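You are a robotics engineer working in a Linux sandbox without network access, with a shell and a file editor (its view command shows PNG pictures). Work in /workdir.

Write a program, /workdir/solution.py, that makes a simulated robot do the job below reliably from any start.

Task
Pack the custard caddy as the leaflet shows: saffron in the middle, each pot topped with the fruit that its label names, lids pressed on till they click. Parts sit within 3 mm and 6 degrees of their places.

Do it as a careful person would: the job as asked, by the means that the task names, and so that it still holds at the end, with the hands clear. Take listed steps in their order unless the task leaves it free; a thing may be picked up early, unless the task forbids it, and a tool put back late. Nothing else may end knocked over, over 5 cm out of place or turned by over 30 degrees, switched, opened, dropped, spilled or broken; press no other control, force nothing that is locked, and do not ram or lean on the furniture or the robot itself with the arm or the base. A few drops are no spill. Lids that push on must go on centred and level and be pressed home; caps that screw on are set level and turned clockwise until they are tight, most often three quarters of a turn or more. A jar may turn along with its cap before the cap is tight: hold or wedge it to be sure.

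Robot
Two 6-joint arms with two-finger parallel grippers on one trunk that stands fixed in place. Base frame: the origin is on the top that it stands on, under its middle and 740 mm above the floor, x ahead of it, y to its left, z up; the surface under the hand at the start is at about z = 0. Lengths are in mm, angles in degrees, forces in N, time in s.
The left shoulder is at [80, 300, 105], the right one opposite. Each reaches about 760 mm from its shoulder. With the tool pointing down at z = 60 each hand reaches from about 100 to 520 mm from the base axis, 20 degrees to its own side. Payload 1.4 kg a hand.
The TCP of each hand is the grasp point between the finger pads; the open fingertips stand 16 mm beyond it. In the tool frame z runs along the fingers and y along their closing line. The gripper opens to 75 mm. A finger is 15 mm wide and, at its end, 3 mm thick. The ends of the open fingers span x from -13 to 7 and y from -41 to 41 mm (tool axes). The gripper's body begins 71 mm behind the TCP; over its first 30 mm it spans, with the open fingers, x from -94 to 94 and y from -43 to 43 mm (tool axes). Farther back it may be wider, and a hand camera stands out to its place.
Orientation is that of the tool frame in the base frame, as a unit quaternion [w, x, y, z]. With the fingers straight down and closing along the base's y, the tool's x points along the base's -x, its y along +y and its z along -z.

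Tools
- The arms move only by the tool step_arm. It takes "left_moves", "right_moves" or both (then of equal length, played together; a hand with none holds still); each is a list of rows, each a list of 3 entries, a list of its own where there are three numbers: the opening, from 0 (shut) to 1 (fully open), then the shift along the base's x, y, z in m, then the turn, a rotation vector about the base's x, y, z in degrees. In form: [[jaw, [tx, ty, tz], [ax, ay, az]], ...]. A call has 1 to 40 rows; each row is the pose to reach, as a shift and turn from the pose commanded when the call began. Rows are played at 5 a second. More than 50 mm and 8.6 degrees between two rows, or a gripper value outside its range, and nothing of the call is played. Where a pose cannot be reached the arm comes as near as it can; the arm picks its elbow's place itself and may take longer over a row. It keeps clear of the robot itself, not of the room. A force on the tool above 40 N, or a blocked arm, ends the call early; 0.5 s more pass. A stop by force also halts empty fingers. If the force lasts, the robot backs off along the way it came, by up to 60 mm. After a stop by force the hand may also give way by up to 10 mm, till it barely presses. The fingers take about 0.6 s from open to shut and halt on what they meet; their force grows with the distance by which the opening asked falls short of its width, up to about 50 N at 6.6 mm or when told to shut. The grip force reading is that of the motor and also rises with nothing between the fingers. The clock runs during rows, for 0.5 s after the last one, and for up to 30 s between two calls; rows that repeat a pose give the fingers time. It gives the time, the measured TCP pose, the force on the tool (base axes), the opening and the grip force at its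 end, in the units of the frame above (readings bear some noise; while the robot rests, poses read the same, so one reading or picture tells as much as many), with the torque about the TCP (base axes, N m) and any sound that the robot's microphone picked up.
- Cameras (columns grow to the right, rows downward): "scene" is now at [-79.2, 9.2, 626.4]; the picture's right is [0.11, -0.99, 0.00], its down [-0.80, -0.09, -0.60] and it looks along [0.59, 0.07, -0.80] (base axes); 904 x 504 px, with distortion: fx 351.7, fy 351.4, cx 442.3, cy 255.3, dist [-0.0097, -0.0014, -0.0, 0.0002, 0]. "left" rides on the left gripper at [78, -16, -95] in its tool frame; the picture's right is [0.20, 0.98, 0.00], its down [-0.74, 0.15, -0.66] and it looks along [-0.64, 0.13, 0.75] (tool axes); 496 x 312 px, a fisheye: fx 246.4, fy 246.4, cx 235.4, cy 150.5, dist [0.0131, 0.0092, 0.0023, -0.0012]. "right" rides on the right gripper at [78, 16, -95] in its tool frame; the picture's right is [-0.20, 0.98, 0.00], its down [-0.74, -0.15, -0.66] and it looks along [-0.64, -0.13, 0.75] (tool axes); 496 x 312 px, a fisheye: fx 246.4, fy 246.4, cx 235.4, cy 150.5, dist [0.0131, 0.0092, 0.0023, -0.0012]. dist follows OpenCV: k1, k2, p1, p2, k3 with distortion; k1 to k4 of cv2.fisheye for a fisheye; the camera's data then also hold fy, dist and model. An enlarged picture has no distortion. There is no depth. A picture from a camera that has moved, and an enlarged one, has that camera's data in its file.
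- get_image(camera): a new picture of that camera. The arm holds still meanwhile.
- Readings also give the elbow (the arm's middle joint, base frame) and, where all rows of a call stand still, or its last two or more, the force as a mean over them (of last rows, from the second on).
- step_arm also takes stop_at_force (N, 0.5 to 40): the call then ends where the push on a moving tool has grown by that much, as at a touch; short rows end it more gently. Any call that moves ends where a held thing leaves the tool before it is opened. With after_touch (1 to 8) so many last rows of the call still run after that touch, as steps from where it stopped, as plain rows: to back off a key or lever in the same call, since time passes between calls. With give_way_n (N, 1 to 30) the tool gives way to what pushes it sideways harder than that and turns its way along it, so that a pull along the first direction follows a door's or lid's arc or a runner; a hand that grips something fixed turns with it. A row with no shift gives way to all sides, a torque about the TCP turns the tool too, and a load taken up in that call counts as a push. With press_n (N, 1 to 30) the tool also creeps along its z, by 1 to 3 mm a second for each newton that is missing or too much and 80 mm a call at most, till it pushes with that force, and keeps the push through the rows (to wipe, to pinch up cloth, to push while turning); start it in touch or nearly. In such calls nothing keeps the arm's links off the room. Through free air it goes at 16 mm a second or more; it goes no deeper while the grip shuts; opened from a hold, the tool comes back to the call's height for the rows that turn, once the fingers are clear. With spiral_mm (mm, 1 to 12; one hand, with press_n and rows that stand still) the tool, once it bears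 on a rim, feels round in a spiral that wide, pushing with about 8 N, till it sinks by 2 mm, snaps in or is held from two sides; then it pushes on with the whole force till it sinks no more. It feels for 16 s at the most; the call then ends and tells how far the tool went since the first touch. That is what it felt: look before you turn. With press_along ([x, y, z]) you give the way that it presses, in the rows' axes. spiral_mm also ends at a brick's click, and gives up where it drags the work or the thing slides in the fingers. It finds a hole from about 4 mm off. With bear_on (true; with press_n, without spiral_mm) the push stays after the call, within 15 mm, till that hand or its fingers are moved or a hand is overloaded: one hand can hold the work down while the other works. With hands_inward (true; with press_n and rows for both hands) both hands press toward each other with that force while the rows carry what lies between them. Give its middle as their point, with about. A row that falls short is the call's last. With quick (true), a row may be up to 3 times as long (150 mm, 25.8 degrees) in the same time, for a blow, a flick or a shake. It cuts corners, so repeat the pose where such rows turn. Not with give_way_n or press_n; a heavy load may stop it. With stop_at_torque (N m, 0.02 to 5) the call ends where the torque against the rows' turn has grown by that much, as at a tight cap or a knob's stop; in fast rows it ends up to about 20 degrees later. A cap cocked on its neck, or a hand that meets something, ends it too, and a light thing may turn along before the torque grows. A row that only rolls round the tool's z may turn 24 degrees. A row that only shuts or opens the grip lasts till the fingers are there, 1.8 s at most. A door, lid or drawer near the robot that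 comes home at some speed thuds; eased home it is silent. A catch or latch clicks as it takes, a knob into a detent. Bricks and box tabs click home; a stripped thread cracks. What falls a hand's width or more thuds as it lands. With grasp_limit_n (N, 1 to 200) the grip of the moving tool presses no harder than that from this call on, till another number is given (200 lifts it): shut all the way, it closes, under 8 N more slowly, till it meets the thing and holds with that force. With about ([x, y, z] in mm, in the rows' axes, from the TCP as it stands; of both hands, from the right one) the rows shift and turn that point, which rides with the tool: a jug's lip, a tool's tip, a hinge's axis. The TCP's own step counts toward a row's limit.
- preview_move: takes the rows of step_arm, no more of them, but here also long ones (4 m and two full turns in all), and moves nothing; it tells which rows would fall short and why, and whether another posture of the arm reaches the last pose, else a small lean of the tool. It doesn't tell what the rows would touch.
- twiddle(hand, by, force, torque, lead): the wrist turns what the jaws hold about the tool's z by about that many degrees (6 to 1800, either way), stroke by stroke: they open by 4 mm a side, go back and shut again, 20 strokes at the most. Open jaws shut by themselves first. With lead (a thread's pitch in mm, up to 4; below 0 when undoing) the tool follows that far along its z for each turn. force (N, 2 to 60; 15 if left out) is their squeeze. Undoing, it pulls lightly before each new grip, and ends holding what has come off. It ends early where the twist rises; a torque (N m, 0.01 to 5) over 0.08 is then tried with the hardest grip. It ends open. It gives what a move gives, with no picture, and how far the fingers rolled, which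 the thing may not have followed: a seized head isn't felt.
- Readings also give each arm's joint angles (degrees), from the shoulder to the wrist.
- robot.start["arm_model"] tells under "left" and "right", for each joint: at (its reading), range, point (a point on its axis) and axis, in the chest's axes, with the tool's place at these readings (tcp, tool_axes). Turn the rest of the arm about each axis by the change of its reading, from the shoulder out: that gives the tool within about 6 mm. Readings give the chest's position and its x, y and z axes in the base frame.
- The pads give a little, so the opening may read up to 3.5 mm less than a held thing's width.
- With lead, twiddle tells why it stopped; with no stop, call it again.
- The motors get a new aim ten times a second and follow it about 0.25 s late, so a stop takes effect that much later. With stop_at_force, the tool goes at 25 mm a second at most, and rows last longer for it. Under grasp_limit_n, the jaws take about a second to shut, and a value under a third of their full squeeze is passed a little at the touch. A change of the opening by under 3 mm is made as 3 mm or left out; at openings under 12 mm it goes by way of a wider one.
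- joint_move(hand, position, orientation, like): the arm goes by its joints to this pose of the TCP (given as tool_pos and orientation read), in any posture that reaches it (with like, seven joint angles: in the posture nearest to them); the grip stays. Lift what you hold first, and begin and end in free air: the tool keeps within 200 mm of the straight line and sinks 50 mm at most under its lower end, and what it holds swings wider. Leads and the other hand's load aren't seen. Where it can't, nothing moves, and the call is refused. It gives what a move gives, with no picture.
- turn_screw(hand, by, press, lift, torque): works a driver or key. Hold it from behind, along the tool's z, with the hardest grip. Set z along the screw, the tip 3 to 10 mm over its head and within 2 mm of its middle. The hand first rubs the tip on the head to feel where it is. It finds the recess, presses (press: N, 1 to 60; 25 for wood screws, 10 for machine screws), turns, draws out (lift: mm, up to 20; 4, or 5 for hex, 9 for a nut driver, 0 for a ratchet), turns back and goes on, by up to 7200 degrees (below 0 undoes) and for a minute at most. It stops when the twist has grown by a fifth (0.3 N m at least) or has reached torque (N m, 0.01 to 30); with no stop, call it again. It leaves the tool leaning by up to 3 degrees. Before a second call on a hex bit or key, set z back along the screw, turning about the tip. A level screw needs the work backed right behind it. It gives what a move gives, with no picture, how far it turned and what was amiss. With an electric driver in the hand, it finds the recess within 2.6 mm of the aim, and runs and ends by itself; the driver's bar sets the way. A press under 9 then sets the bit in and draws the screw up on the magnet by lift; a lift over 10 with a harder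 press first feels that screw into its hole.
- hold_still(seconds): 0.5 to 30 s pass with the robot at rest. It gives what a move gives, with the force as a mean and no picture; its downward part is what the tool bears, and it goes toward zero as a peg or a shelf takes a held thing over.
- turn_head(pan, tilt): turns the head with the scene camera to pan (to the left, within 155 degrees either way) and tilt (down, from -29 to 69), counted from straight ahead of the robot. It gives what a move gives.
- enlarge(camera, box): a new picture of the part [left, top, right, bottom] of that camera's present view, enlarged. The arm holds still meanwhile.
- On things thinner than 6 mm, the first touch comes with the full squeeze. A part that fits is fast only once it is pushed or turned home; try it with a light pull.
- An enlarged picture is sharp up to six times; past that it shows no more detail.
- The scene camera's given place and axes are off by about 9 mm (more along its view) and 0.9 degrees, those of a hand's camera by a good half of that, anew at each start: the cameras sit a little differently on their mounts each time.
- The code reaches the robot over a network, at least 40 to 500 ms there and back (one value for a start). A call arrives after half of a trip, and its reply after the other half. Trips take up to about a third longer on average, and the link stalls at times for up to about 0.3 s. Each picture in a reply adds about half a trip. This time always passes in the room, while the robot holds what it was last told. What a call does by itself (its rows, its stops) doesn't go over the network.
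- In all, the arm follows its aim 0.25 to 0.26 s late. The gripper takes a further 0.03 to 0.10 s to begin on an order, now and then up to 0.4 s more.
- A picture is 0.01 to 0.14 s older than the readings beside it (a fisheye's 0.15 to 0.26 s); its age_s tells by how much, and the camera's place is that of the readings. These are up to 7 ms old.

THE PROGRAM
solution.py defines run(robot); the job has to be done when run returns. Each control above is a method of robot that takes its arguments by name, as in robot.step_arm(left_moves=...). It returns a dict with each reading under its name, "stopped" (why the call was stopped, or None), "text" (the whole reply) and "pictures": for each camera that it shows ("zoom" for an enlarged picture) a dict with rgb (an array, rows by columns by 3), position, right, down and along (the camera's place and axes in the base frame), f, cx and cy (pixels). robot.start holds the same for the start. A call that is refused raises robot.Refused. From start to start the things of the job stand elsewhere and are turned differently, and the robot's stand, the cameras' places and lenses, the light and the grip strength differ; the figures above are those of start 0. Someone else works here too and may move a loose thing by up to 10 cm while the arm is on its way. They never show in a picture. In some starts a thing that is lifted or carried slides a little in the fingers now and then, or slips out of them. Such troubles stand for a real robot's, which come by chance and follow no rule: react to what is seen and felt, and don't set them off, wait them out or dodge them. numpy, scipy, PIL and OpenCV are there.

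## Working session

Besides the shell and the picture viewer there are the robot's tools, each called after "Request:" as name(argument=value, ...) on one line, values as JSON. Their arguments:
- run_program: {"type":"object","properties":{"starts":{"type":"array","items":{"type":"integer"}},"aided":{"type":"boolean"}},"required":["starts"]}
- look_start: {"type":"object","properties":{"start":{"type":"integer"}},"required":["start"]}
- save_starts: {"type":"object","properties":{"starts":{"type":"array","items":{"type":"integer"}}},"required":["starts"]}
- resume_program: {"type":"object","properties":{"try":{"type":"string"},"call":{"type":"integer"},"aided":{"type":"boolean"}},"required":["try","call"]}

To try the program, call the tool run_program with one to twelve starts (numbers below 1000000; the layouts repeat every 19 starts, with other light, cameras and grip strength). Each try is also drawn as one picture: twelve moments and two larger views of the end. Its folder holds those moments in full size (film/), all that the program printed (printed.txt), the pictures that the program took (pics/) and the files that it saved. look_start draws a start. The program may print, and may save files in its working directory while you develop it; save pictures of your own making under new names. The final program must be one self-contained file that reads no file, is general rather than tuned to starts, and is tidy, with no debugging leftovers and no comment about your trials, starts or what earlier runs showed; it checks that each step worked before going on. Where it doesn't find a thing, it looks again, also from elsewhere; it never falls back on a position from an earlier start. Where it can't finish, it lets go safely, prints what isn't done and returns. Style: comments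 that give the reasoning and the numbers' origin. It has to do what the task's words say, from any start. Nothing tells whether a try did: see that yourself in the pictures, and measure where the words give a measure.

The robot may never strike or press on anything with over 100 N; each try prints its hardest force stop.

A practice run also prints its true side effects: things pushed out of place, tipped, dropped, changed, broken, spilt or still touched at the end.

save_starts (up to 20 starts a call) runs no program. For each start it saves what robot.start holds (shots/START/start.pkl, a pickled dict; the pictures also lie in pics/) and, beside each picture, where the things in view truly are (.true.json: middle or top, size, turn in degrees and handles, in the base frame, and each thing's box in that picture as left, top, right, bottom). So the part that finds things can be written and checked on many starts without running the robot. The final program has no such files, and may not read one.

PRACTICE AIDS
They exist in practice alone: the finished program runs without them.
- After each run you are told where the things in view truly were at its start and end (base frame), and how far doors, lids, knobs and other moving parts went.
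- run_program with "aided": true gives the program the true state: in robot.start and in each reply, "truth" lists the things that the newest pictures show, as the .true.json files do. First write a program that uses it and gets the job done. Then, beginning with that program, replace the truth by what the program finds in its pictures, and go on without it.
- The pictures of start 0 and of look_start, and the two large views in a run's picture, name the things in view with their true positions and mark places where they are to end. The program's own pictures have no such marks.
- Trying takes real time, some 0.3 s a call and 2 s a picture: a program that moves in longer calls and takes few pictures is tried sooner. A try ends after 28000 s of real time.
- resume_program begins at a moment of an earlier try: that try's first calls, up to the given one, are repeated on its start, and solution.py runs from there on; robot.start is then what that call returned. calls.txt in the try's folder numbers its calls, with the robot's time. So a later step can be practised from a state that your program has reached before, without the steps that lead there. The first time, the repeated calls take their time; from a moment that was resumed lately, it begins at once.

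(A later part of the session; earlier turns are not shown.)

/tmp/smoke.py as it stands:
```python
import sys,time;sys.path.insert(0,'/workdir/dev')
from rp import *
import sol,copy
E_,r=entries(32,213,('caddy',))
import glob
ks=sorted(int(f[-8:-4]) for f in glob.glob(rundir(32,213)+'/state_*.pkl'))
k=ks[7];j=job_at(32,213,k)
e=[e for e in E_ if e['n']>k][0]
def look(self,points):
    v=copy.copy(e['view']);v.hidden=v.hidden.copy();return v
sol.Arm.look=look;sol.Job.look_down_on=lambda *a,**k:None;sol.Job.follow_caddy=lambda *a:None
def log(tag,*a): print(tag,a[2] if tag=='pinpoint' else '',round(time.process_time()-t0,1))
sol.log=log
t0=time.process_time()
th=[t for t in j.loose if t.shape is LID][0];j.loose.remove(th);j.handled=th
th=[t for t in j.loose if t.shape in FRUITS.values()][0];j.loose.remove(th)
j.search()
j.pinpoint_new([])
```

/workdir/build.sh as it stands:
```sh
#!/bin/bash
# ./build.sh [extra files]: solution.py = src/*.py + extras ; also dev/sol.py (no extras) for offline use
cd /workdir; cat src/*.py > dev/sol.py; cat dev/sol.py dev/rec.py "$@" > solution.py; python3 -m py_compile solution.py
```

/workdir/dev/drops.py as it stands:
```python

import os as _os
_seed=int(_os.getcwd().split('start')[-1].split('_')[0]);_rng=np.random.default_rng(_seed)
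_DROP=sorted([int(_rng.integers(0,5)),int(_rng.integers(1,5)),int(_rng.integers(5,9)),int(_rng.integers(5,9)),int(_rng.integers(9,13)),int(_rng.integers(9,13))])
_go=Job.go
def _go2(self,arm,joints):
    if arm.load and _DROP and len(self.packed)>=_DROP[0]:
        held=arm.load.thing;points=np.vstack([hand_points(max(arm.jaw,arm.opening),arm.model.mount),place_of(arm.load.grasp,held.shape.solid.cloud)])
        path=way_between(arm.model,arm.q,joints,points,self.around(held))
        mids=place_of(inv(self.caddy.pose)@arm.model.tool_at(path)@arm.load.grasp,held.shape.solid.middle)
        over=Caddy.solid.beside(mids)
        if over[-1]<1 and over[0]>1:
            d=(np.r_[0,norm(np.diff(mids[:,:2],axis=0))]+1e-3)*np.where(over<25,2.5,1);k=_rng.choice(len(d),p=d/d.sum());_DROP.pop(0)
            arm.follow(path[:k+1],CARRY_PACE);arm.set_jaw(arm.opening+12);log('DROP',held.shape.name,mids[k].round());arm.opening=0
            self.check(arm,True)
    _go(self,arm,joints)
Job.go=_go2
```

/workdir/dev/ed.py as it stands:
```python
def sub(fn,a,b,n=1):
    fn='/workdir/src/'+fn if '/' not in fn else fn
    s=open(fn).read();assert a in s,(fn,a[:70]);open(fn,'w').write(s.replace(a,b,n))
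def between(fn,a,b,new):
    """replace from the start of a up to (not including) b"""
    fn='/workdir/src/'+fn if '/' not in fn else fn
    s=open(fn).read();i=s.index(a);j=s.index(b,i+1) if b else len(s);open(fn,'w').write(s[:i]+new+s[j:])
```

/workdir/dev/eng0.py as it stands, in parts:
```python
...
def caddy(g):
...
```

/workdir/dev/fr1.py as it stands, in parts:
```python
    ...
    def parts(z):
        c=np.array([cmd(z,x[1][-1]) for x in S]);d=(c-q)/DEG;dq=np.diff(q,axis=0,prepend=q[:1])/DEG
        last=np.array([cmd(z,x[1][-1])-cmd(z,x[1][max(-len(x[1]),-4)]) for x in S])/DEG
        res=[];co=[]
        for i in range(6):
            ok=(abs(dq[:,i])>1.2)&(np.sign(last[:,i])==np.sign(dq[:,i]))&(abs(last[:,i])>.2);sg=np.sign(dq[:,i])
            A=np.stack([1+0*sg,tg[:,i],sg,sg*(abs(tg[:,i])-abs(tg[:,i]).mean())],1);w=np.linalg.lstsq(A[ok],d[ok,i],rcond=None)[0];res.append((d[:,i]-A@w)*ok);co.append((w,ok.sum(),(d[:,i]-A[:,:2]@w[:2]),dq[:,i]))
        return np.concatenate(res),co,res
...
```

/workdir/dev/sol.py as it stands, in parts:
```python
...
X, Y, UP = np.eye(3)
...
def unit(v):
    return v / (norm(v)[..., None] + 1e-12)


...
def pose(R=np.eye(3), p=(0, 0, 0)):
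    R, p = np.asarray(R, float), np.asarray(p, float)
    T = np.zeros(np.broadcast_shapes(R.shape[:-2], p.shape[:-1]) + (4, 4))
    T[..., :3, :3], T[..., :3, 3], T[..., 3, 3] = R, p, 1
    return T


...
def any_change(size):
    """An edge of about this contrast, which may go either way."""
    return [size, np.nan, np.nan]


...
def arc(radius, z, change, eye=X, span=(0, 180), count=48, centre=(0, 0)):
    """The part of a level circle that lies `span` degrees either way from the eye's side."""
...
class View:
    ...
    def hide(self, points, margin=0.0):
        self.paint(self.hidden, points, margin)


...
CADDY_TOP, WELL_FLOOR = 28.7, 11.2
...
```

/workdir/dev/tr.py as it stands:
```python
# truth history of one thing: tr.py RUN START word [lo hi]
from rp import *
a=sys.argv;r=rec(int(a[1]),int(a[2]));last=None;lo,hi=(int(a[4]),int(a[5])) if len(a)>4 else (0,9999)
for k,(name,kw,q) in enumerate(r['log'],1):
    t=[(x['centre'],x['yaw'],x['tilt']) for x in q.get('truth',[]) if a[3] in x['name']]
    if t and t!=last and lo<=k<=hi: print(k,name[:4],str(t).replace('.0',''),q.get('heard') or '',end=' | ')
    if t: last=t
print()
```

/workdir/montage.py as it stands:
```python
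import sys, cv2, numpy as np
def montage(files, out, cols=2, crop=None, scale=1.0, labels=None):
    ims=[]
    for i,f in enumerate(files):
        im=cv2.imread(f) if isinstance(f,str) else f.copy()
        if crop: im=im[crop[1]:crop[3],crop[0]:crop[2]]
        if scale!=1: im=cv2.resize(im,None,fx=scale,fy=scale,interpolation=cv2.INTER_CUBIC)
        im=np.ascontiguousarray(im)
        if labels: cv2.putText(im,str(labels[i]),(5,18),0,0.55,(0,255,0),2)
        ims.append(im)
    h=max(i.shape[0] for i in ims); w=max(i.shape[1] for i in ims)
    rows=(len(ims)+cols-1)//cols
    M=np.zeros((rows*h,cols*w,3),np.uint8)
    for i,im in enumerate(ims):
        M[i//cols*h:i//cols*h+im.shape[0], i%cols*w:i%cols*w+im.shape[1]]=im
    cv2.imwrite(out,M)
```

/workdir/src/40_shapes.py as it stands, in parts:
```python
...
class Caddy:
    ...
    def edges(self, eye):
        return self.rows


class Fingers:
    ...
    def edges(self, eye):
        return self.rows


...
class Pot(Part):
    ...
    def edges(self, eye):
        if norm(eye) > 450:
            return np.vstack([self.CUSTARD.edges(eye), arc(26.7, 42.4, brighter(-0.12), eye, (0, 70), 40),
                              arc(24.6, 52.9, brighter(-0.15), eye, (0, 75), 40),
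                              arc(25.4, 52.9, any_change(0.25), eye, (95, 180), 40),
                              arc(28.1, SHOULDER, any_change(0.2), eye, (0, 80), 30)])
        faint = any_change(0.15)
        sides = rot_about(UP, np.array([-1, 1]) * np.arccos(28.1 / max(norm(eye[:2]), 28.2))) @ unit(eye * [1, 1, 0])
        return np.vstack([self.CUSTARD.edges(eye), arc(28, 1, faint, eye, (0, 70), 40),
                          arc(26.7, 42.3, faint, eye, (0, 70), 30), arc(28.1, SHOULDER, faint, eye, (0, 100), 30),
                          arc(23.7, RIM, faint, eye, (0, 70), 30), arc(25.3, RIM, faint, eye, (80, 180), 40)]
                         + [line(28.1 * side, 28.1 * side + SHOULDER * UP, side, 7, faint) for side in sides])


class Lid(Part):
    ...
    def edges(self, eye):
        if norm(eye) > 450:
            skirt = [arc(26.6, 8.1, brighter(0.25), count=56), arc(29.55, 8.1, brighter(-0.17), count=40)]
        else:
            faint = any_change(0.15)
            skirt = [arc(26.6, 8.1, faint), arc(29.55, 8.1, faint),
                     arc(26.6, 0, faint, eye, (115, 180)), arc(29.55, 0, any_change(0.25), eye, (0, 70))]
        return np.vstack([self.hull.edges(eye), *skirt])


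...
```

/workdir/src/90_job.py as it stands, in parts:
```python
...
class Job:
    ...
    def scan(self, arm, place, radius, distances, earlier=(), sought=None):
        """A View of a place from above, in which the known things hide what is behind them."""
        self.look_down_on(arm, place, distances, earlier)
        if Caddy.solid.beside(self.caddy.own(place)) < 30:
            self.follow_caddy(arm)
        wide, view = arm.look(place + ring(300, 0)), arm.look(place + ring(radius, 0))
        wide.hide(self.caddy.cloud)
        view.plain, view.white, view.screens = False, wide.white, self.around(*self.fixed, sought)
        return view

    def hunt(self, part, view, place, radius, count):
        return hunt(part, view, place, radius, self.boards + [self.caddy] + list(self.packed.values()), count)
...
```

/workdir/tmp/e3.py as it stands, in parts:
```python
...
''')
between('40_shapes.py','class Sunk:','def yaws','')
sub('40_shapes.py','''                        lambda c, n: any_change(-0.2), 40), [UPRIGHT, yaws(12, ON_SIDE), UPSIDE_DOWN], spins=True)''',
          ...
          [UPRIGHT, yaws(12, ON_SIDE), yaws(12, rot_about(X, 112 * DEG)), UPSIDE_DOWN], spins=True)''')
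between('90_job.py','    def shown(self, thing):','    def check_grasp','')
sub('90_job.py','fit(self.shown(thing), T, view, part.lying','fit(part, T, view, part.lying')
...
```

Request:
run_program(starts=[225,226,227,228], aided=true)

```text
start 225: the program ran to its end; ended at 130 s after 61 calls; force stops 0; side effects: none; picture: runs/035_start225/film.png
truly, at the start (base frame, mm): custard caddy middle [314.0, -109.0, 15.0], turned 177.0 degrees; saffron tin middle [454.0, 66.0, 30.0], turned -88.0 degrees; custard pot middle [414.0, 321.0, 27.0], turned 153.0 degrees; custard pot middle [320.0, 148.0, 37.0], turned 92.0 degrees; custard pot middle [512.0, 186.0, 32.0], turned 150.0 degrees; custard pot middle [417.0, 199.0, 37.0], turned 166.0 degrees; ripe strawberry middle [288.0, -285.0, 24.0], turned 90.0 degrees; seedless grape middle [218.0, -378.0, 11.0], turned -25.0 degrees; apple piece middle [235.0, -320.0, 16.0], turned -92.0 degrees; banana slice middle [235.0, 258.0, 14.0], turned 75.0 degrees; dome lid middle [318.0, -371.0, 32.0], turned 90.0 degrees; dome lid middle [354.0, -551.0, 22.0], turned -101.0 degrees; dome lid middle [418.0, -371.0, 32.0], turned 90.0 degrees; dome lid middle [354.0, -444.0, 32.0], turned -179.0 degrees; lid board middle [368.0, -375.0, 5.0], turned -90.0 degrees; pot board middle [370.0, 154.0, 5.0], turned -88.0 degrees
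truly, at the end (base frame, mm): custard caddy middle [314.0, -109.0, 15.0], turned 177.0 degrees; saffron tin middle [454.0, 66.0, 30.0], turned -88.0 degrees; custard pot middle [414.0, 321.0, 27.0], turned 153.0 degrees; custard pot middle [320.0, 148.0, 37.0], turned 92.0 degrees; custard pot middle [512.0, 186.0, 32.0], turned 150.0 degrees; custard pot middle [417.0, 199.0, 37.0], turned 166.0 degrees; ripe strawberry middle [288.0, -285.0, 24.0], turned 90.0 degrees; seedless grape middle [218.0, -378.0, 11.0], turned -25.0 degrees; apple piece middle [235.0, -320.0, 16.0], turned -92.0 degrees; banana slice middle [235.0, 258.0, 14.0], turned 75.0 degrees; dome lid middle [318.0, -371.0, 32.0], turned 90.0 degrees; dome lid middle [354.0, -551.0, 22.0], turned -101.0 degrees; dome lid middle [418.0, -371.0, 32.0], turned 90.0 degrees; dome lid middle [354.0, -444.0, 32.0], turned -179.0 degrees; lemon wedge middle [374.0, 62.0, 20.0], turned 177.0 degrees; pot board middle [370.0, 154.0, 5.0], turned -88.0 degrees
de else 8)
  File "solution.py", line 1904, in look_at
    view.plain, view.screens = False, [self.caddy] * (thing.pose[2, 3] < CADDY_TOP + 30)
                                      ~~~~~~~~~~~~~^~~~~~~~~~~~~~~~~~~~~~~~~~~~~~~~~~~~~
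TypeError: can't multiply sequence by non-int of type 'numpy.bool'

calls 61 real 74 cpu 16

start 226: the program ran to its end; ended at 132 s after 62 calls; force stops 0; side effects: none; picture: runs/035_start226/film.png
truly, at the start (base frame, mm): custard caddy middle [317.0, 0.0, 15.0], turned -90.0 degrees; saffron tin middle [214.0, 129.0, 25.0], turned 175.0 degrees; custard pot middle [483.0, 284.0, 27.0], turned -61.0 degrees; custard pot middle [268.0, 271.0, 37.0], turned 90.0 degrees; custard pot middle [355.0, 416.0, 34.0], turned 64.0 degrees; custard pot middle [361.0, 320.0, 37.0], turned 13.0 degrees; ripe strawberry middle [164.0, -107.0, 14.0], turned 43.0 degrees; seedless grape middle [221.0, -129.0, 11.0], turned -79.0 degrees; apple piece middle [171.0, -162.0, 11.0], turned 165.0 degrees; banana slice middle [265.0, 400.0, 18.0], turned -91.0 degrees; dome lid middle [268.0, -271.0, 32.0], turned 90.0 degrees; dome lid middle [285.0, -399.0, 32.0], turned -61.0 degrees; dome lid middle [368.0, -271.0, 32.0], turned 90.0 degrees; dome lid middle [371.0, -160.0, 32.0], turned -90.0 degrees; pot board middle [318.0, 275.0, 5.0], turned -90.0 degrees; lid board middle [318.0, -275.0, 5.0], turned -90.0 degrees
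truly, at the end (base frame, mm): custard caddy middle [317.0, 0.0, 15.0], turned -90.0 degrees; saffron tin middle [214.0, 129.0, 25.0], turned 175.0 degrees; custard pot middle [483.0, 284.0, 27.0], turned -61.0 degrees; custard pot middle [268.0, 271.0, 37.0], turned 90.0 degrees; custard pot middle [355.0, 416.0, 34.0], turned 64.0 degrees; custard pot middle [361.0, 320.0, 37.0], turned 13.0 degrees; ripe strawberry middle [164.0, -107.0, 14.0], turned 43.0 degrees; seedless grape middle [221.0, -129.0, 11.0], turned -79.0 degrees; apple piece middle [171.0, -162.0, 11.0], turned 165.0 degrees; banana slice middle [265.0, 400.0, 18.0], turned -91.0 degrees; dome lid middle [285.0, -399.0, 32.0], turned -61.0 degrees; dome lid middle [371.0, -160.0, 32.0], turned -90.0 degrees; lemon wedge middle [318.0, 183.0, 20.0], turned 175.0 degrees; pot board middle [318.0, 275.0, 5.0], turned -90.0 degrees; caddy leaflet middle [573.0, 2.0, 133.0], turned -89.0 degrees; lid board middle [318.0, -275.0, 5.0], turned -90.0 degrees
de else 8)
  File "solution.py", line 1904, in look_at
    view.plain, view.screens = False, [self.caddy] * (thing.pose[2, 3] < CADDY_TOP + 30)
                                      ~~~~~~~~~~~~~^~~~~~~~~~~~~~~~~~~~~~~~~~~~~~~~~~~~~
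TypeError: can't multiply sequence by non-int of type 'numpy.bool'

calls 62 real 79 cpu 17

start 227: the program ran to its end; ended at 129 s after 59 calls; force stops 0; side effects: none; picture: runs/035_start227/film.png
truly, at the start (base frame, mm): custard caddy middle [349.0, 67.0, 15.0], turned 180.0 degrees; saffron tin middle [398.0, 233.0, 30.0], turned -90.0 degrees; custard pot middle [384.0, 471.0, 33.0], turned 86.0 degrees; custard pot middle [258.0, 311.0, 37.0], turned 45.0 degrees; custard pot middle [268.0, 501.0, 27.0], turned 80.0 degrees; custard pot middle [368.0, 321.0, 37.0], turned 90.0 degrees; ripe strawberry middle [147.0, -161.0, 14.0], turned -19.0 degrees; seedless grape middle [207.0, -81.0, 21.0], turned 168.0 degrees; apple piece middle [201.0, -140.0, 21.0], turned 101.0 degrees; dome lid middle [264.0, -221.0, 32.0], turned -8.0 degrees; dome lid middle [234.0, -308.0, 32.0], turned -55.0 degrees; dome lid middle [366.0, -201.0, 32.0], turned 89.0 degrees; dome lid middle [350.0, -102.0, 32.0], turned -131.0 degrees; pot board middle [318.0, 325.0, 5.0], turned -90.0 degrees; lemon wedge middle [318.0, 233.0, 20.0], turned 175.0 degrees; lid board middle [315.0, -204.0, 5.0], turned -91.0 degrees
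truly, at the end (base frame, mm): custard caddy middle [349.0, 67.0, 15.0], turned 180.0 degrees; saffron tin middle [398.0, 233.0, 30.0], turned -90.0 degrees; custard pot middle [384.0, 471.0, 33.0], turned 86.0 degrees; custard pot middle [258.0, 311.0, 37.0], turned 45.0 degrees; custard pot middle [268.0, 501.0, 27.0], turned 80.0 degrees; custard pot middle [368.0, 321.0, 37.0], turned 90.0 degrees; ripe strawberry middle [147.0, -161.0, 14.0], turned -19.0 degrees; seedless grape middle [207.0, -81.0, 21.0], turned 168.0 degrees; apple piece middle [201.0, -140.0, 21.0], turned 101.0 degrees; dome lid middle [264.0, -221.0, 32.0], turned -8.0 degrees; dome lid middle [234.0, -308.0, 32.0], turned -55.0 degrees; dome lid middle [366.0, -201.0, 32.0], turned 89.0 degrees; dome lid middle [350.0, -102.0, 32.0], turned -131.0 degrees; lemon wedge middle [318.0, 233.0, 20.0], turned 175.0 degrees; pot board middle [318.0, 325.0, 5.0], turned -90.0 degrees; caddy leaflet middle [570.0, 65.0, 133.0], turned -91.0 degrees
de else 8)
  File "solution.py", line 1904, in look_at
    view.plain, view.screens = False, [self.caddy] * (thing.pose[2, 3] < CADDY_TOP + 30)
                                      ~~~~~~~~~~~~~^~~~~~~~~~~~~~~~~~~~~~~~~~~~~~~~~~~~~
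TypeError: can't multiply sequence by non-int of type 'numpy.bool'

calls 59 real 77 cpu 17

start 228: the program ran to its end; ended at 115 s after 58 calls; force stops 0; side effects: none; picture: runs/035_start228/film.png
truly, at the start (base frame, mm): custard caddy middle [363.0, 12.0, 15.0], turned -98.0 degrees; saffron tin middle [507.0, 365.0, 24.0], turned 95.0 degrees; custard pot middle [252.0, 399.0, 37.0], turned -126.0 degrees; custard pot middle [318.0, 271.0, 37.0], turned 90.0 degrees; custard pot middle [428.0, 454.0, 27.0], turned 8.0 degrees; custard pot middle [418.0, 271.0, 37.0], turned 90.0 degrees; ripe strawberry middle [203.0, -130.0, 14.0], turned 112.0 degrees; seedless grape middle [500.0, -259.0, 11.0], turned -29.0 degrees; apple piece middle [344.0, -179.0, 21.0], turned 54.0 degrees; banana slice middle [239.0, 218.0, 14.0], turned 165.0 degrees; dome lid middle [345.0, -267.0, 32.0], turned -3.0 degrees; dome lid middle [298.0, -455.0, 22.0], turned 41.0 degrees; dome lid middle [418.0, -261.0, 32.0], turned 89.0 degrees; dome lid middle [420.0, -441.0, 22.0], turned 89.0 degrees; pot board middle [368.0, 275.0, 5.0], turned -90.0 degrees; lid board middle [368.0, -264.0, 5.0], turned -91.0 degrees
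truly, at the end (base frame, mm): custard caddy middle [363.0, 12.0, 15.0], turned -98.0 degrees; saffron tin middle [507.0, 365.0, 24.0], turned 95.0 degrees; custard pot middle [252.0, 399.0, 37.0], turned -126.0 degrees; custard pot middle [318.0, 271.0, 37.0], turned 90.0 degrees; custard pot middle [428.0, 454.0, 27.0], turned 8.0 degrees; custard pot middle [418.0, 271.0, 37.0], turned 90.0 degrees; ripe strawberry middle [203.0, -130.0, 14.0], turned 112.0 degrees; seedless grape middle [500.0, -259.0, 11.0], turned -29.0 degrees; apple piece middle [344.0, -179.0, 21.0], turned 54.0 degrees; banana slice middle [239.0, 218.0, 14.0], turned 165.0 degrees; dome lid middle [345.0, -267.0, 32.0], turned -3.0 degrees; dome lid middle [298.0, -455.0, 22.0], turned 41.0 degrees; dome lid middle [418.0, -261.0, 32.0], turned 89.0 degrees; dome lid middle [420.0, -441.0, 22.0], turned 89.0 degrees; pot board middle [368.0, 275.0, 5.0], turned -90.0 degrees; lemon wedge middle [368.0, 183.0, 20.0], turned 175.0 degrees
de else 8)
  File "solution.py", line 1904, in look_at
    view.plain, view.screens = False, [self.caddy] * (thing.pose[2, 3] < CADDY_TOP + 30)
                                      ~~~~~~~~~~~~~^~~~~~~~~~~~~~~~~~~~~~~~~~~~~~~~~~~~~
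TypeError: can't multiply sequence by non-int of type 'numpy.bool'

calls 58 real 70 cpu 16
```

```bash
cd /workdir/dev && python3 - <<'E'
from ed import *
sub('90_job.py','view.plain, view.screens = False, [self.caddy] * (thing.pose[2, 3] < CADDY_TOP + 30)','view.plain, view.screens = False, [self.caddy] if thing.pose[2, 3] < CADDY_TOP + 30 else []')
E
cd ..; grep -n "\] \* (" src/*.py; ./build.sh dev/trace.py dev/drops.py
```

```text
src/50_robot.py:150:        return max(norm(step[:3] * (1, 1, 0.5)), norm(step[3:]) / DEG)
```

Request:
run_program(starts=[225], aided=true)

```text
start 225: the program ran to its end; ended at 1667 s after 855 calls; force stops 0; side effects: none; picture: runs/036_start225/film.png
truly, at the start (base frame, mm): custard caddy middle [314.0, -109.0, 15.0], turned 177.0 degrees; saffron tin middle [454.0, 66.0, 30.0], turned -88.0 degrees; custard pot middle [414.0, 321.0, 27.0], turned 153.0 degrees; custard pot middle [320.0, 148.0, 37.0], turned 92.0 degrees; custard pot middle [512.0, 186.0, 32.0], turned 150.0 degrees; custard pot middle [417.0, 199.0, 37.0], turned 166.0 degrees; ripe strawberry middle [288.0, -285.0, 24.0], turned 90.0 degrees; seedless grape middle [218.0, -378.0, 11.0], turned -25.0 degrees; apple piece middle [235.0, -320.0, 16.0], turned -92.0 degrees; banana slice middle [235.0, 258.0, 14.0], turned 75.0 degrees; dome lid middle [318.0, -371.0, 32.0], turned 90.0 degrees; dome lid middle [354.0, -551.0, 22.0], turned -101.0 degrees; dome lid middle [418.0, -371.0, 32.0], turned 90.0 degrees; dome lid middle [354.0, -444.0, 32.0], turned -179.0 degrees; lid board middle [368.0, -375.0, 5.0], turned -90.0 degrees; pot board middle [370.0, 154.0, 5.0], turned -88.0 degrees
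truly, at the end (base frame, mm): custard caddy middle [314.0, -109.0, 15.0], turned 177.0 degrees; saffron tin middle [314.0, -112.0, 31.0], turned -145.0 degrees; custard pot middle [260.0, -158.0, 38.0], turned 45.0 degrees; custard pot middle [362.0, -165.0, 38.0], turned 65.0 degrees; custard pot middle [267.0, -60.0, 38.0], turned -145.0 degrees; custard pot middle [367.0, -65.0, 38.0], turned 133.0 degrees; ripe strawberry middle [367.0, -64.0, 69.0], turned -177.0 degrees; seedless grape middle [267.0, -59.0, 66.0], turned 136.0 degrees; apple piece middle [362.0, -161.0, 66.0], turned -179.0 degrees; banana slice middle [262.0, -159.0, 63.0], turned 99.0 degrees; dome lid middle [260.0, -158.0, 79.0], turned -16.0 degrees; dome lid middle [267.0, -60.0, 79.0], turned 11.0 degrees; dome lid middle [367.0, -65.0, 79.0], turned 147.0 degrees; dome lid middle [362.0, -165.0, 79.0], turned -96.0 degrees; lid board middle [368.0, -375.0, 5.0], turned -90.0 degrees; pot board middle [370.0, 154.0, 5.0], turned -88.0 degrees
Starting afresh: the pot isn't where it was.
Starting afresh: the pot slipped in the fingers.
Starting afresh: the pot slipped in the fingers.
Starting afresh: the pot won't go in.
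Starting afresh: the apple slipped in the fingers.
Starting afresh: the fingers missed the apple.
Starting afresh: the grape slipped in the fingers.
Starting afresh: the lid slipped in the fingers.
Starting afresh: the lid can't be gripped.
Starting afresh: the lid slipped in the fingers.
The caddy is packed.
calls 855 real 1538 cpu 458
```

```bash
cd /workdir; grep -E "DROP|TROUBLE|pinpoint|fallen|search|slip" runs/036_start225/trace.txt | cut -c1-200
```

```text
120 TROUBLE the pot isn't where it was
137 pinpoint pot [313. 194.  37.] t0 -> t0 value 0.43 TRUE off [-3. -1.  1.] t0
175 DROP pot [ -38. -215.   90.]
175 slip pot at [355. 108.  87.]: None
175 TROUBLE the pot slipped in the fingers
192 pinpoint pot [351. 113.  37.] t0 -> t0 value 0.47 TRUE off [-2. -1.  1.] t0
241 DROP pot [ 37. -99.  73.]
241 slip pot at [269.  -1.  67.]: None
241 TROUBLE the pot slipped in the fingers
258 pinpoint pot [270.  31.  34.] t98 -> t89 value 0.51 TRUE off [-3. -1. -1.] t89
296 TROUBLE the pot won't go in
318 pinpoint pot [178.  77.  27.] t0 -> t0 value 0.51 TRUE off [-1. -2. -2.] t0
406 DROP apple [-53.  61.  91.]
406 slip apple at [ 357. -169.   92.]: None
406 TROUBLE the apple slipped in the fingers
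421 search 
421 fallen apple [ 357. -165.   67.] t3 0.81 0.99 0.78 TRUE off [ 4.  1. -3.] t15
429 pinpoint apple [ 358. -166.   66.] t3 -> t16 value 0.73 TRUE off [-1.  1.  0.] t15
446 TROUBLE the fingers missed the apple
461 search 
461 fallen apple [ 355. -164.   69.] t2 0.82 1.00 0.79 TRUE off [-1. -0.  4.] t0
469 pinpoint apple [ 356. -165.   69.] t2 -> t0 value 0.70 TRUE off [-1.  1.  2.] t0
511 DROP grape [37. 91. 95.]
511 slip grape at [ 265. -197.   95.]: None
511 TROUBLE the grape slipped in the fingers
526 search 
526 fallen grape [ 269. -198.   35.] t0 0.97 1.00 0.68 TRUE off [ 3. -1. -5.] t0
534 pinpoint grape [ 268. -198.   35.] t0 -> t0 value 0.78 TRUE off [-0. -0.  1.] t0
653 DROP lid [-56.  84. 120.]
653 slip lid at [ 357. -193.  120.]: None
653 TROUBLE the lid slipped in the fingers
669 search 
669 fallen lid [ 474. -168.   27.] t128 0.78 0.98 1.00 TRUE off [139. 165. -11.] t90
675 pinpoint lid [ 474. -168.   27.] t128 -> t113 value 0.61 TRUE off [157. 151. -26.] t90
743 TROUBLE the lid can't be gripped
758 search lid[338,-345,31]
764 pinpoint lid [ 338. -345.   31.] t1 -> t90 value 0.66 TRUE off [0. 0. 1.] t90
794 DROP lid [ 14. 110. 119.]
794 slip lid at [ 288. -214.  120.]: None
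794 TROUBLE the lid slipped in the fingers
809 search lid[286,-222,37]
817 pinpoint lid [ 286. -222.   37.] t97 -> t85 value 0.60 TRUE off [-0.  1.  2.] t86
```

```bash
cd /workdir && sed -n '/^653 DROP/,/^794 DROP/p' runs/036_start225/trace.txt | grep -E "survey|plan|TROUBLE|inspect|pinp" | cut -c1-220; ls runs/036_start225/dbg_06[67]*; cd dev; cat mont.py
```

```text
653 TROUBLE the lid slipped in the fingers
665 survey cad[306,-103,14] lem[364,68,20] lid[350,-544,21] lid[349,-437,31]
675 pinpoint lid [ 474. -168.   27.] t128 -> t113 value 0.61 TRUE off [157. 151. -26.] t90
675 plan lid apple cost 3.7 right final (True, True, 0) lean 8 at [ 349. -437.   31.]
677 inspect lid sc 0.74 sh 1.00 d [-0.4 -0.6  0.2] [-0.4  0.3 -0. ] tilt 0
679 inspect lid sc 0.74 sh 1.00 d [-0.3 -0.2  0.2] [ 0. -0.  0.] tilt 0
683 inspect lid sc 0.56 sh 0.99 d [0.1 0.8 0.2] [ 0.1 -0.  -0. ] tilt 0
685 inspect lid sc 0.57 sh 1.00 d [0.4 0.6 0.2] [-0.  0. -0.] tilt 0
711 plan lid grape cost 3.7 right final (True, True, 0) lean 0 at [ 350. -544.   21.]
713 inspect lid sc 0.70 sh 1.00 d [-1.3 -1.7  0.6] [-0.3  0.5 -0. ] tilt 0
715 inspect lid sc 0.69 sh 1.00 d [0.1 0.2 0.4] [-0.  -0.3  0. ] tilt 0
718 inspect lid sc 0.56 sh 1.00 d [-0.5  0.2 -0.1] [-0.1  0.1  0. ] tilt 0
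743 TROUBLE the lid can't be gripped
755 survey cad[306,-103,14] lem[364,68,20]
764 pinpoint lid [ 338. -345.   31.] t1 -> t90 value 0.66 TRUE off [0. 0. 1.] t90
764 plan lid banana cost 24.1 right final (False, True, 0) lean 60 at [ 336. -334.   40.]
767 inspect lid sc 0.55 sh 1.00 d [-0.4 -0.6  0.4] [-0.1  0.   0.3] tilt 90
769 inspect lid sc 0.64 sh 1.00 d [-0.3 -1.1  0.4] [-0.   0.  -0.3] tilt 90
772 inspect lid sc 0.66 sh 1.00 d [-0.3  0.7 -1.4] [ 1.6 -0.3  0.2] tilt 89
780 plan lid banana cost 3.9 right final (True, True, 0) lean 0 at [ 300. -300.   31.]
782 inspect lid sc 0.69 sh 1.00 d [0.8 1.6 0.3] [ 0.1  0.5 -0. ] tilt 1
784 inspect lid sc 0.71 sh 1.00 d [-0.2  0.1 -0.1] [-0.1 -0.6 -0. ] tilt 0
789 inspect lid sc 0.61 sh 1.00 d [-0.2 -0.9  0.2] [-0.1  0.2 -0. ] tilt 0
runs/036_start225/dbg_0667_caddy_caddy.jpg
runs/036_start225/dbg_0675_pin_lid.jpg
runs/036_start225/dbg_0677_inspect_lid.jpg
runs/036_start225/dbg_0679_inspect_lid.jpg
import sys,glob;sys.path.insert(0,'/workdir');import cv2,numpy as np
from montage import montage
d=sorted(glob.glob(f'/workdir/runs/{int(sys.argv[1]):03d}_start{sys.argv[2]}'))[0];lo,hi=int(sys.argv[3]),int(sys.argv[4]);pat=sys.argv[5] if len(sys.argv)>5 else '';sz=int(sys.argv[6]) if len(sys.argv)>6 else 300
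import re
fs=[f for f in sorted(glob.glob(d+'/dbg_*.jpg')) if lo<=int(f.split('dbg_')[1][:4])<=hi and re.search(pat,f.split('dbg_')[1])]
ims=[cv2.putText(cv2.resize(cv2.imread(f),(sz,sz),interpolation=cv2.INTER_AREA),f.split('dbg_')[1][:-4],(3,14),0,.5,(255,255,0),1) for f in fs]
montage(ims,'/workdir/tmp/m0.png',min(len(ims),1800//sz));print(len(ims))
```

```bash
cd /workdir/dev && python3 mont.py 36 225 660 770 'pin_' 496; python3 tr.py 36 225 lid 640 700 | tail -12
```

```text
2
642 step [([318, -371, 32], 90, 0), ([354, -551, 22], -101, 0), ([367, -65, 79], 147, 0), ([354, -444, 32], -179, 0), ([368, -375, 5], -90, 0)]  | 649 step [([319, -371, 32], 90, 0), ([354, -551, 22], -101, 0), ([367, -65, 79], 147, 0), ([354, -444, 32], -179, 0), ([368, -375, 5], -90, 0)]  | 650 step [([321, -372, 71], 90, 0), ([354, -551, 22], -101, 0), ([367, -65, 79], 147, 0), ([354, -444, 32], -179, 0), ([368, -375, 5], -90, 0)]  | 652 step [([364, -200, 121], 125, 1), ([354, -551, 22], -101, 0), ([367, -65, 79], 147, 0), ([354, -444, 32], -179, 0), ([368, -375, 5], -90, 0)]  | 653 step [([343, -340, 39], 170, 90), ([354, -551, 22], -101, 0), ([367, -65, 79], 147, 0), ([354, -444, 32], -179, 0), ([368, -375, 5], -90, 0)]  | 673 step [([343, -340, 39], 170, 90), ([354, -551, 22], -101, 0), ([367, -65, 79], 147, 0), ([354, -444, 32], -179, 0)]  | 676 step [([343, -340, 39], 170, 90), ([354, -551, 22], -101, 0), ([367, -65, 79], 147, 0), ([354, -444, 32], -179, 0), ([368, -375, 5], -90, 0)]  | 686 step [([343, -340, 39], 170, 90), ([354, -551, 22], -101, 0), ([367, -65, 79], 147, 0), ([353, -444, 32], -180, 0), ([368, -375, 5], -90, 0)]  | 687 step [([343, -340, 39], 170, 90), ([354, -551, 22], -101, 0), ([367, -65, 79], 147, 0), ([353, -444, 72], -180, 0), ([368, -375, 5], -90, 0)]  | 689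 step [([343, -340, 39], 170, 90), ([354, -551, 22], -101, 0), ([367, -65, 79], 147, 0), ([380, -210, 119], -111, 0), ([368, -375, 5], -90, 0)]  | 690 step [([343, -340, 39], 170, 90), ([354, -551, 22], -101, 0), ([367, -65, 79], 147, 0), ([364, -163, 119], -97, 0), ([368, -375, 5], -90, 0)]  | 693 step [([343, -340, 39], 170, 90), ([354, -551, 22], -101, 0), ([367, -65, 79], 147, 0), ([360, -164, 90], -97, 0), ([368, -375, 5], -90, 0)]  | 696 step [([343, -340, 39], 170, 90), ([354, -551, 22], -101, 0), ([367, -65, 79], 147, 0), ([360, -164, 88], -97, 0), ([368, -375, 5], -90, 0)]  | 697 step [([343, -340, 39], 170, 90), ([354, -551, 22], -101, 0), ([367, -65, 79], 147, 0), ([361, -164, 87], -97, 0), ([368, -375, 5], -90, 0)]  | 698 step [([343, -340, 39], 170, 90), ([354, -551, 22], -101, 0), ([367, -65, 79], 147, 0), ([361, -165, 80], -97, 0), ([368, -375, 5], -90, 0)]  | 699 step [([343, -340, 39], 170, 90), ([354, -551, 22], -101, 0), ([367, -65, 79], 147, 0), ([361, -165, 80], -96, 0), ([368, -375, 5], -90, 0)]  | 
```

View /workdir/tmp/m0.png

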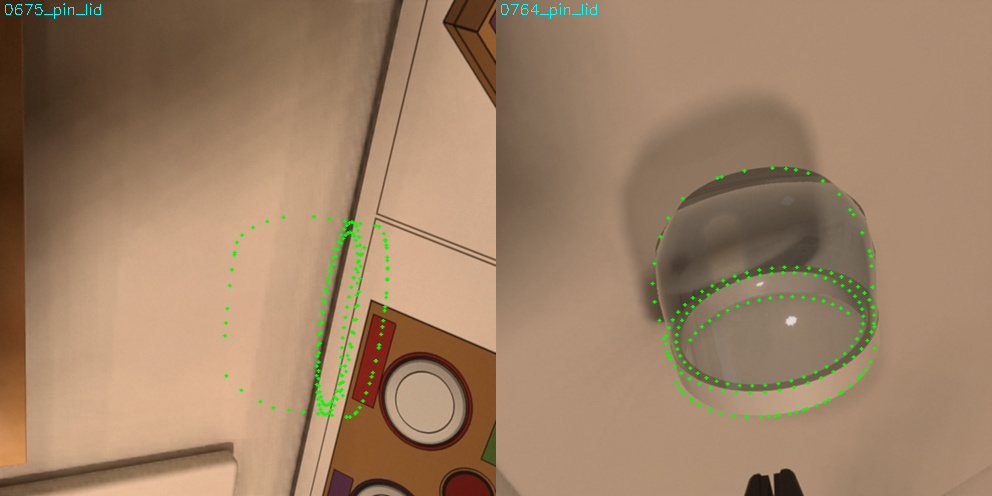

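```bash
cd /workdir/dev && python3 - <<'E'
from ed import *
between('40_shapes.py','''            faint = any_change(0.15)
            skirt =''','''        return np.vstack([self.hull.edges(eye), *skirt])''','''            # Seen edge-on, the rings fall together and would fit any straight line, so they count for less.
            faint, count = any_change(0.15), int(np.clip(120 * abs(unit(eye - 4 * UP)[2]), 10, 48))
            skirt = [arc(26.6, 8.1, faint, count=count), arc(29.55, 8.1, faint, count=count),
                     arc(26.6, 0, faint, eye, (115, 180), count), arc(29.55, 0, any_change(0.25), eye, (0, 70), count)]
''')
sub('90_job.py','''        wide.hide(self.caddy.cloud)
''','''        wide.hide(self.caddy.cloud)
        # The leaflet is full of lines, and of pictures of the parts.
        for leaflet in [t for t in self.fixed if t.shape is Leaflet]:
            view.hide(leaflet.cloud, 5)
''')
E
cd ..; ./build.sh dev/trace.py dev/drops.py; python3 /tmp/smoke.py | head -3
```

```text
search  0.4
fallen  44.8
pinpoint 0.2537480954298158 56.1
```

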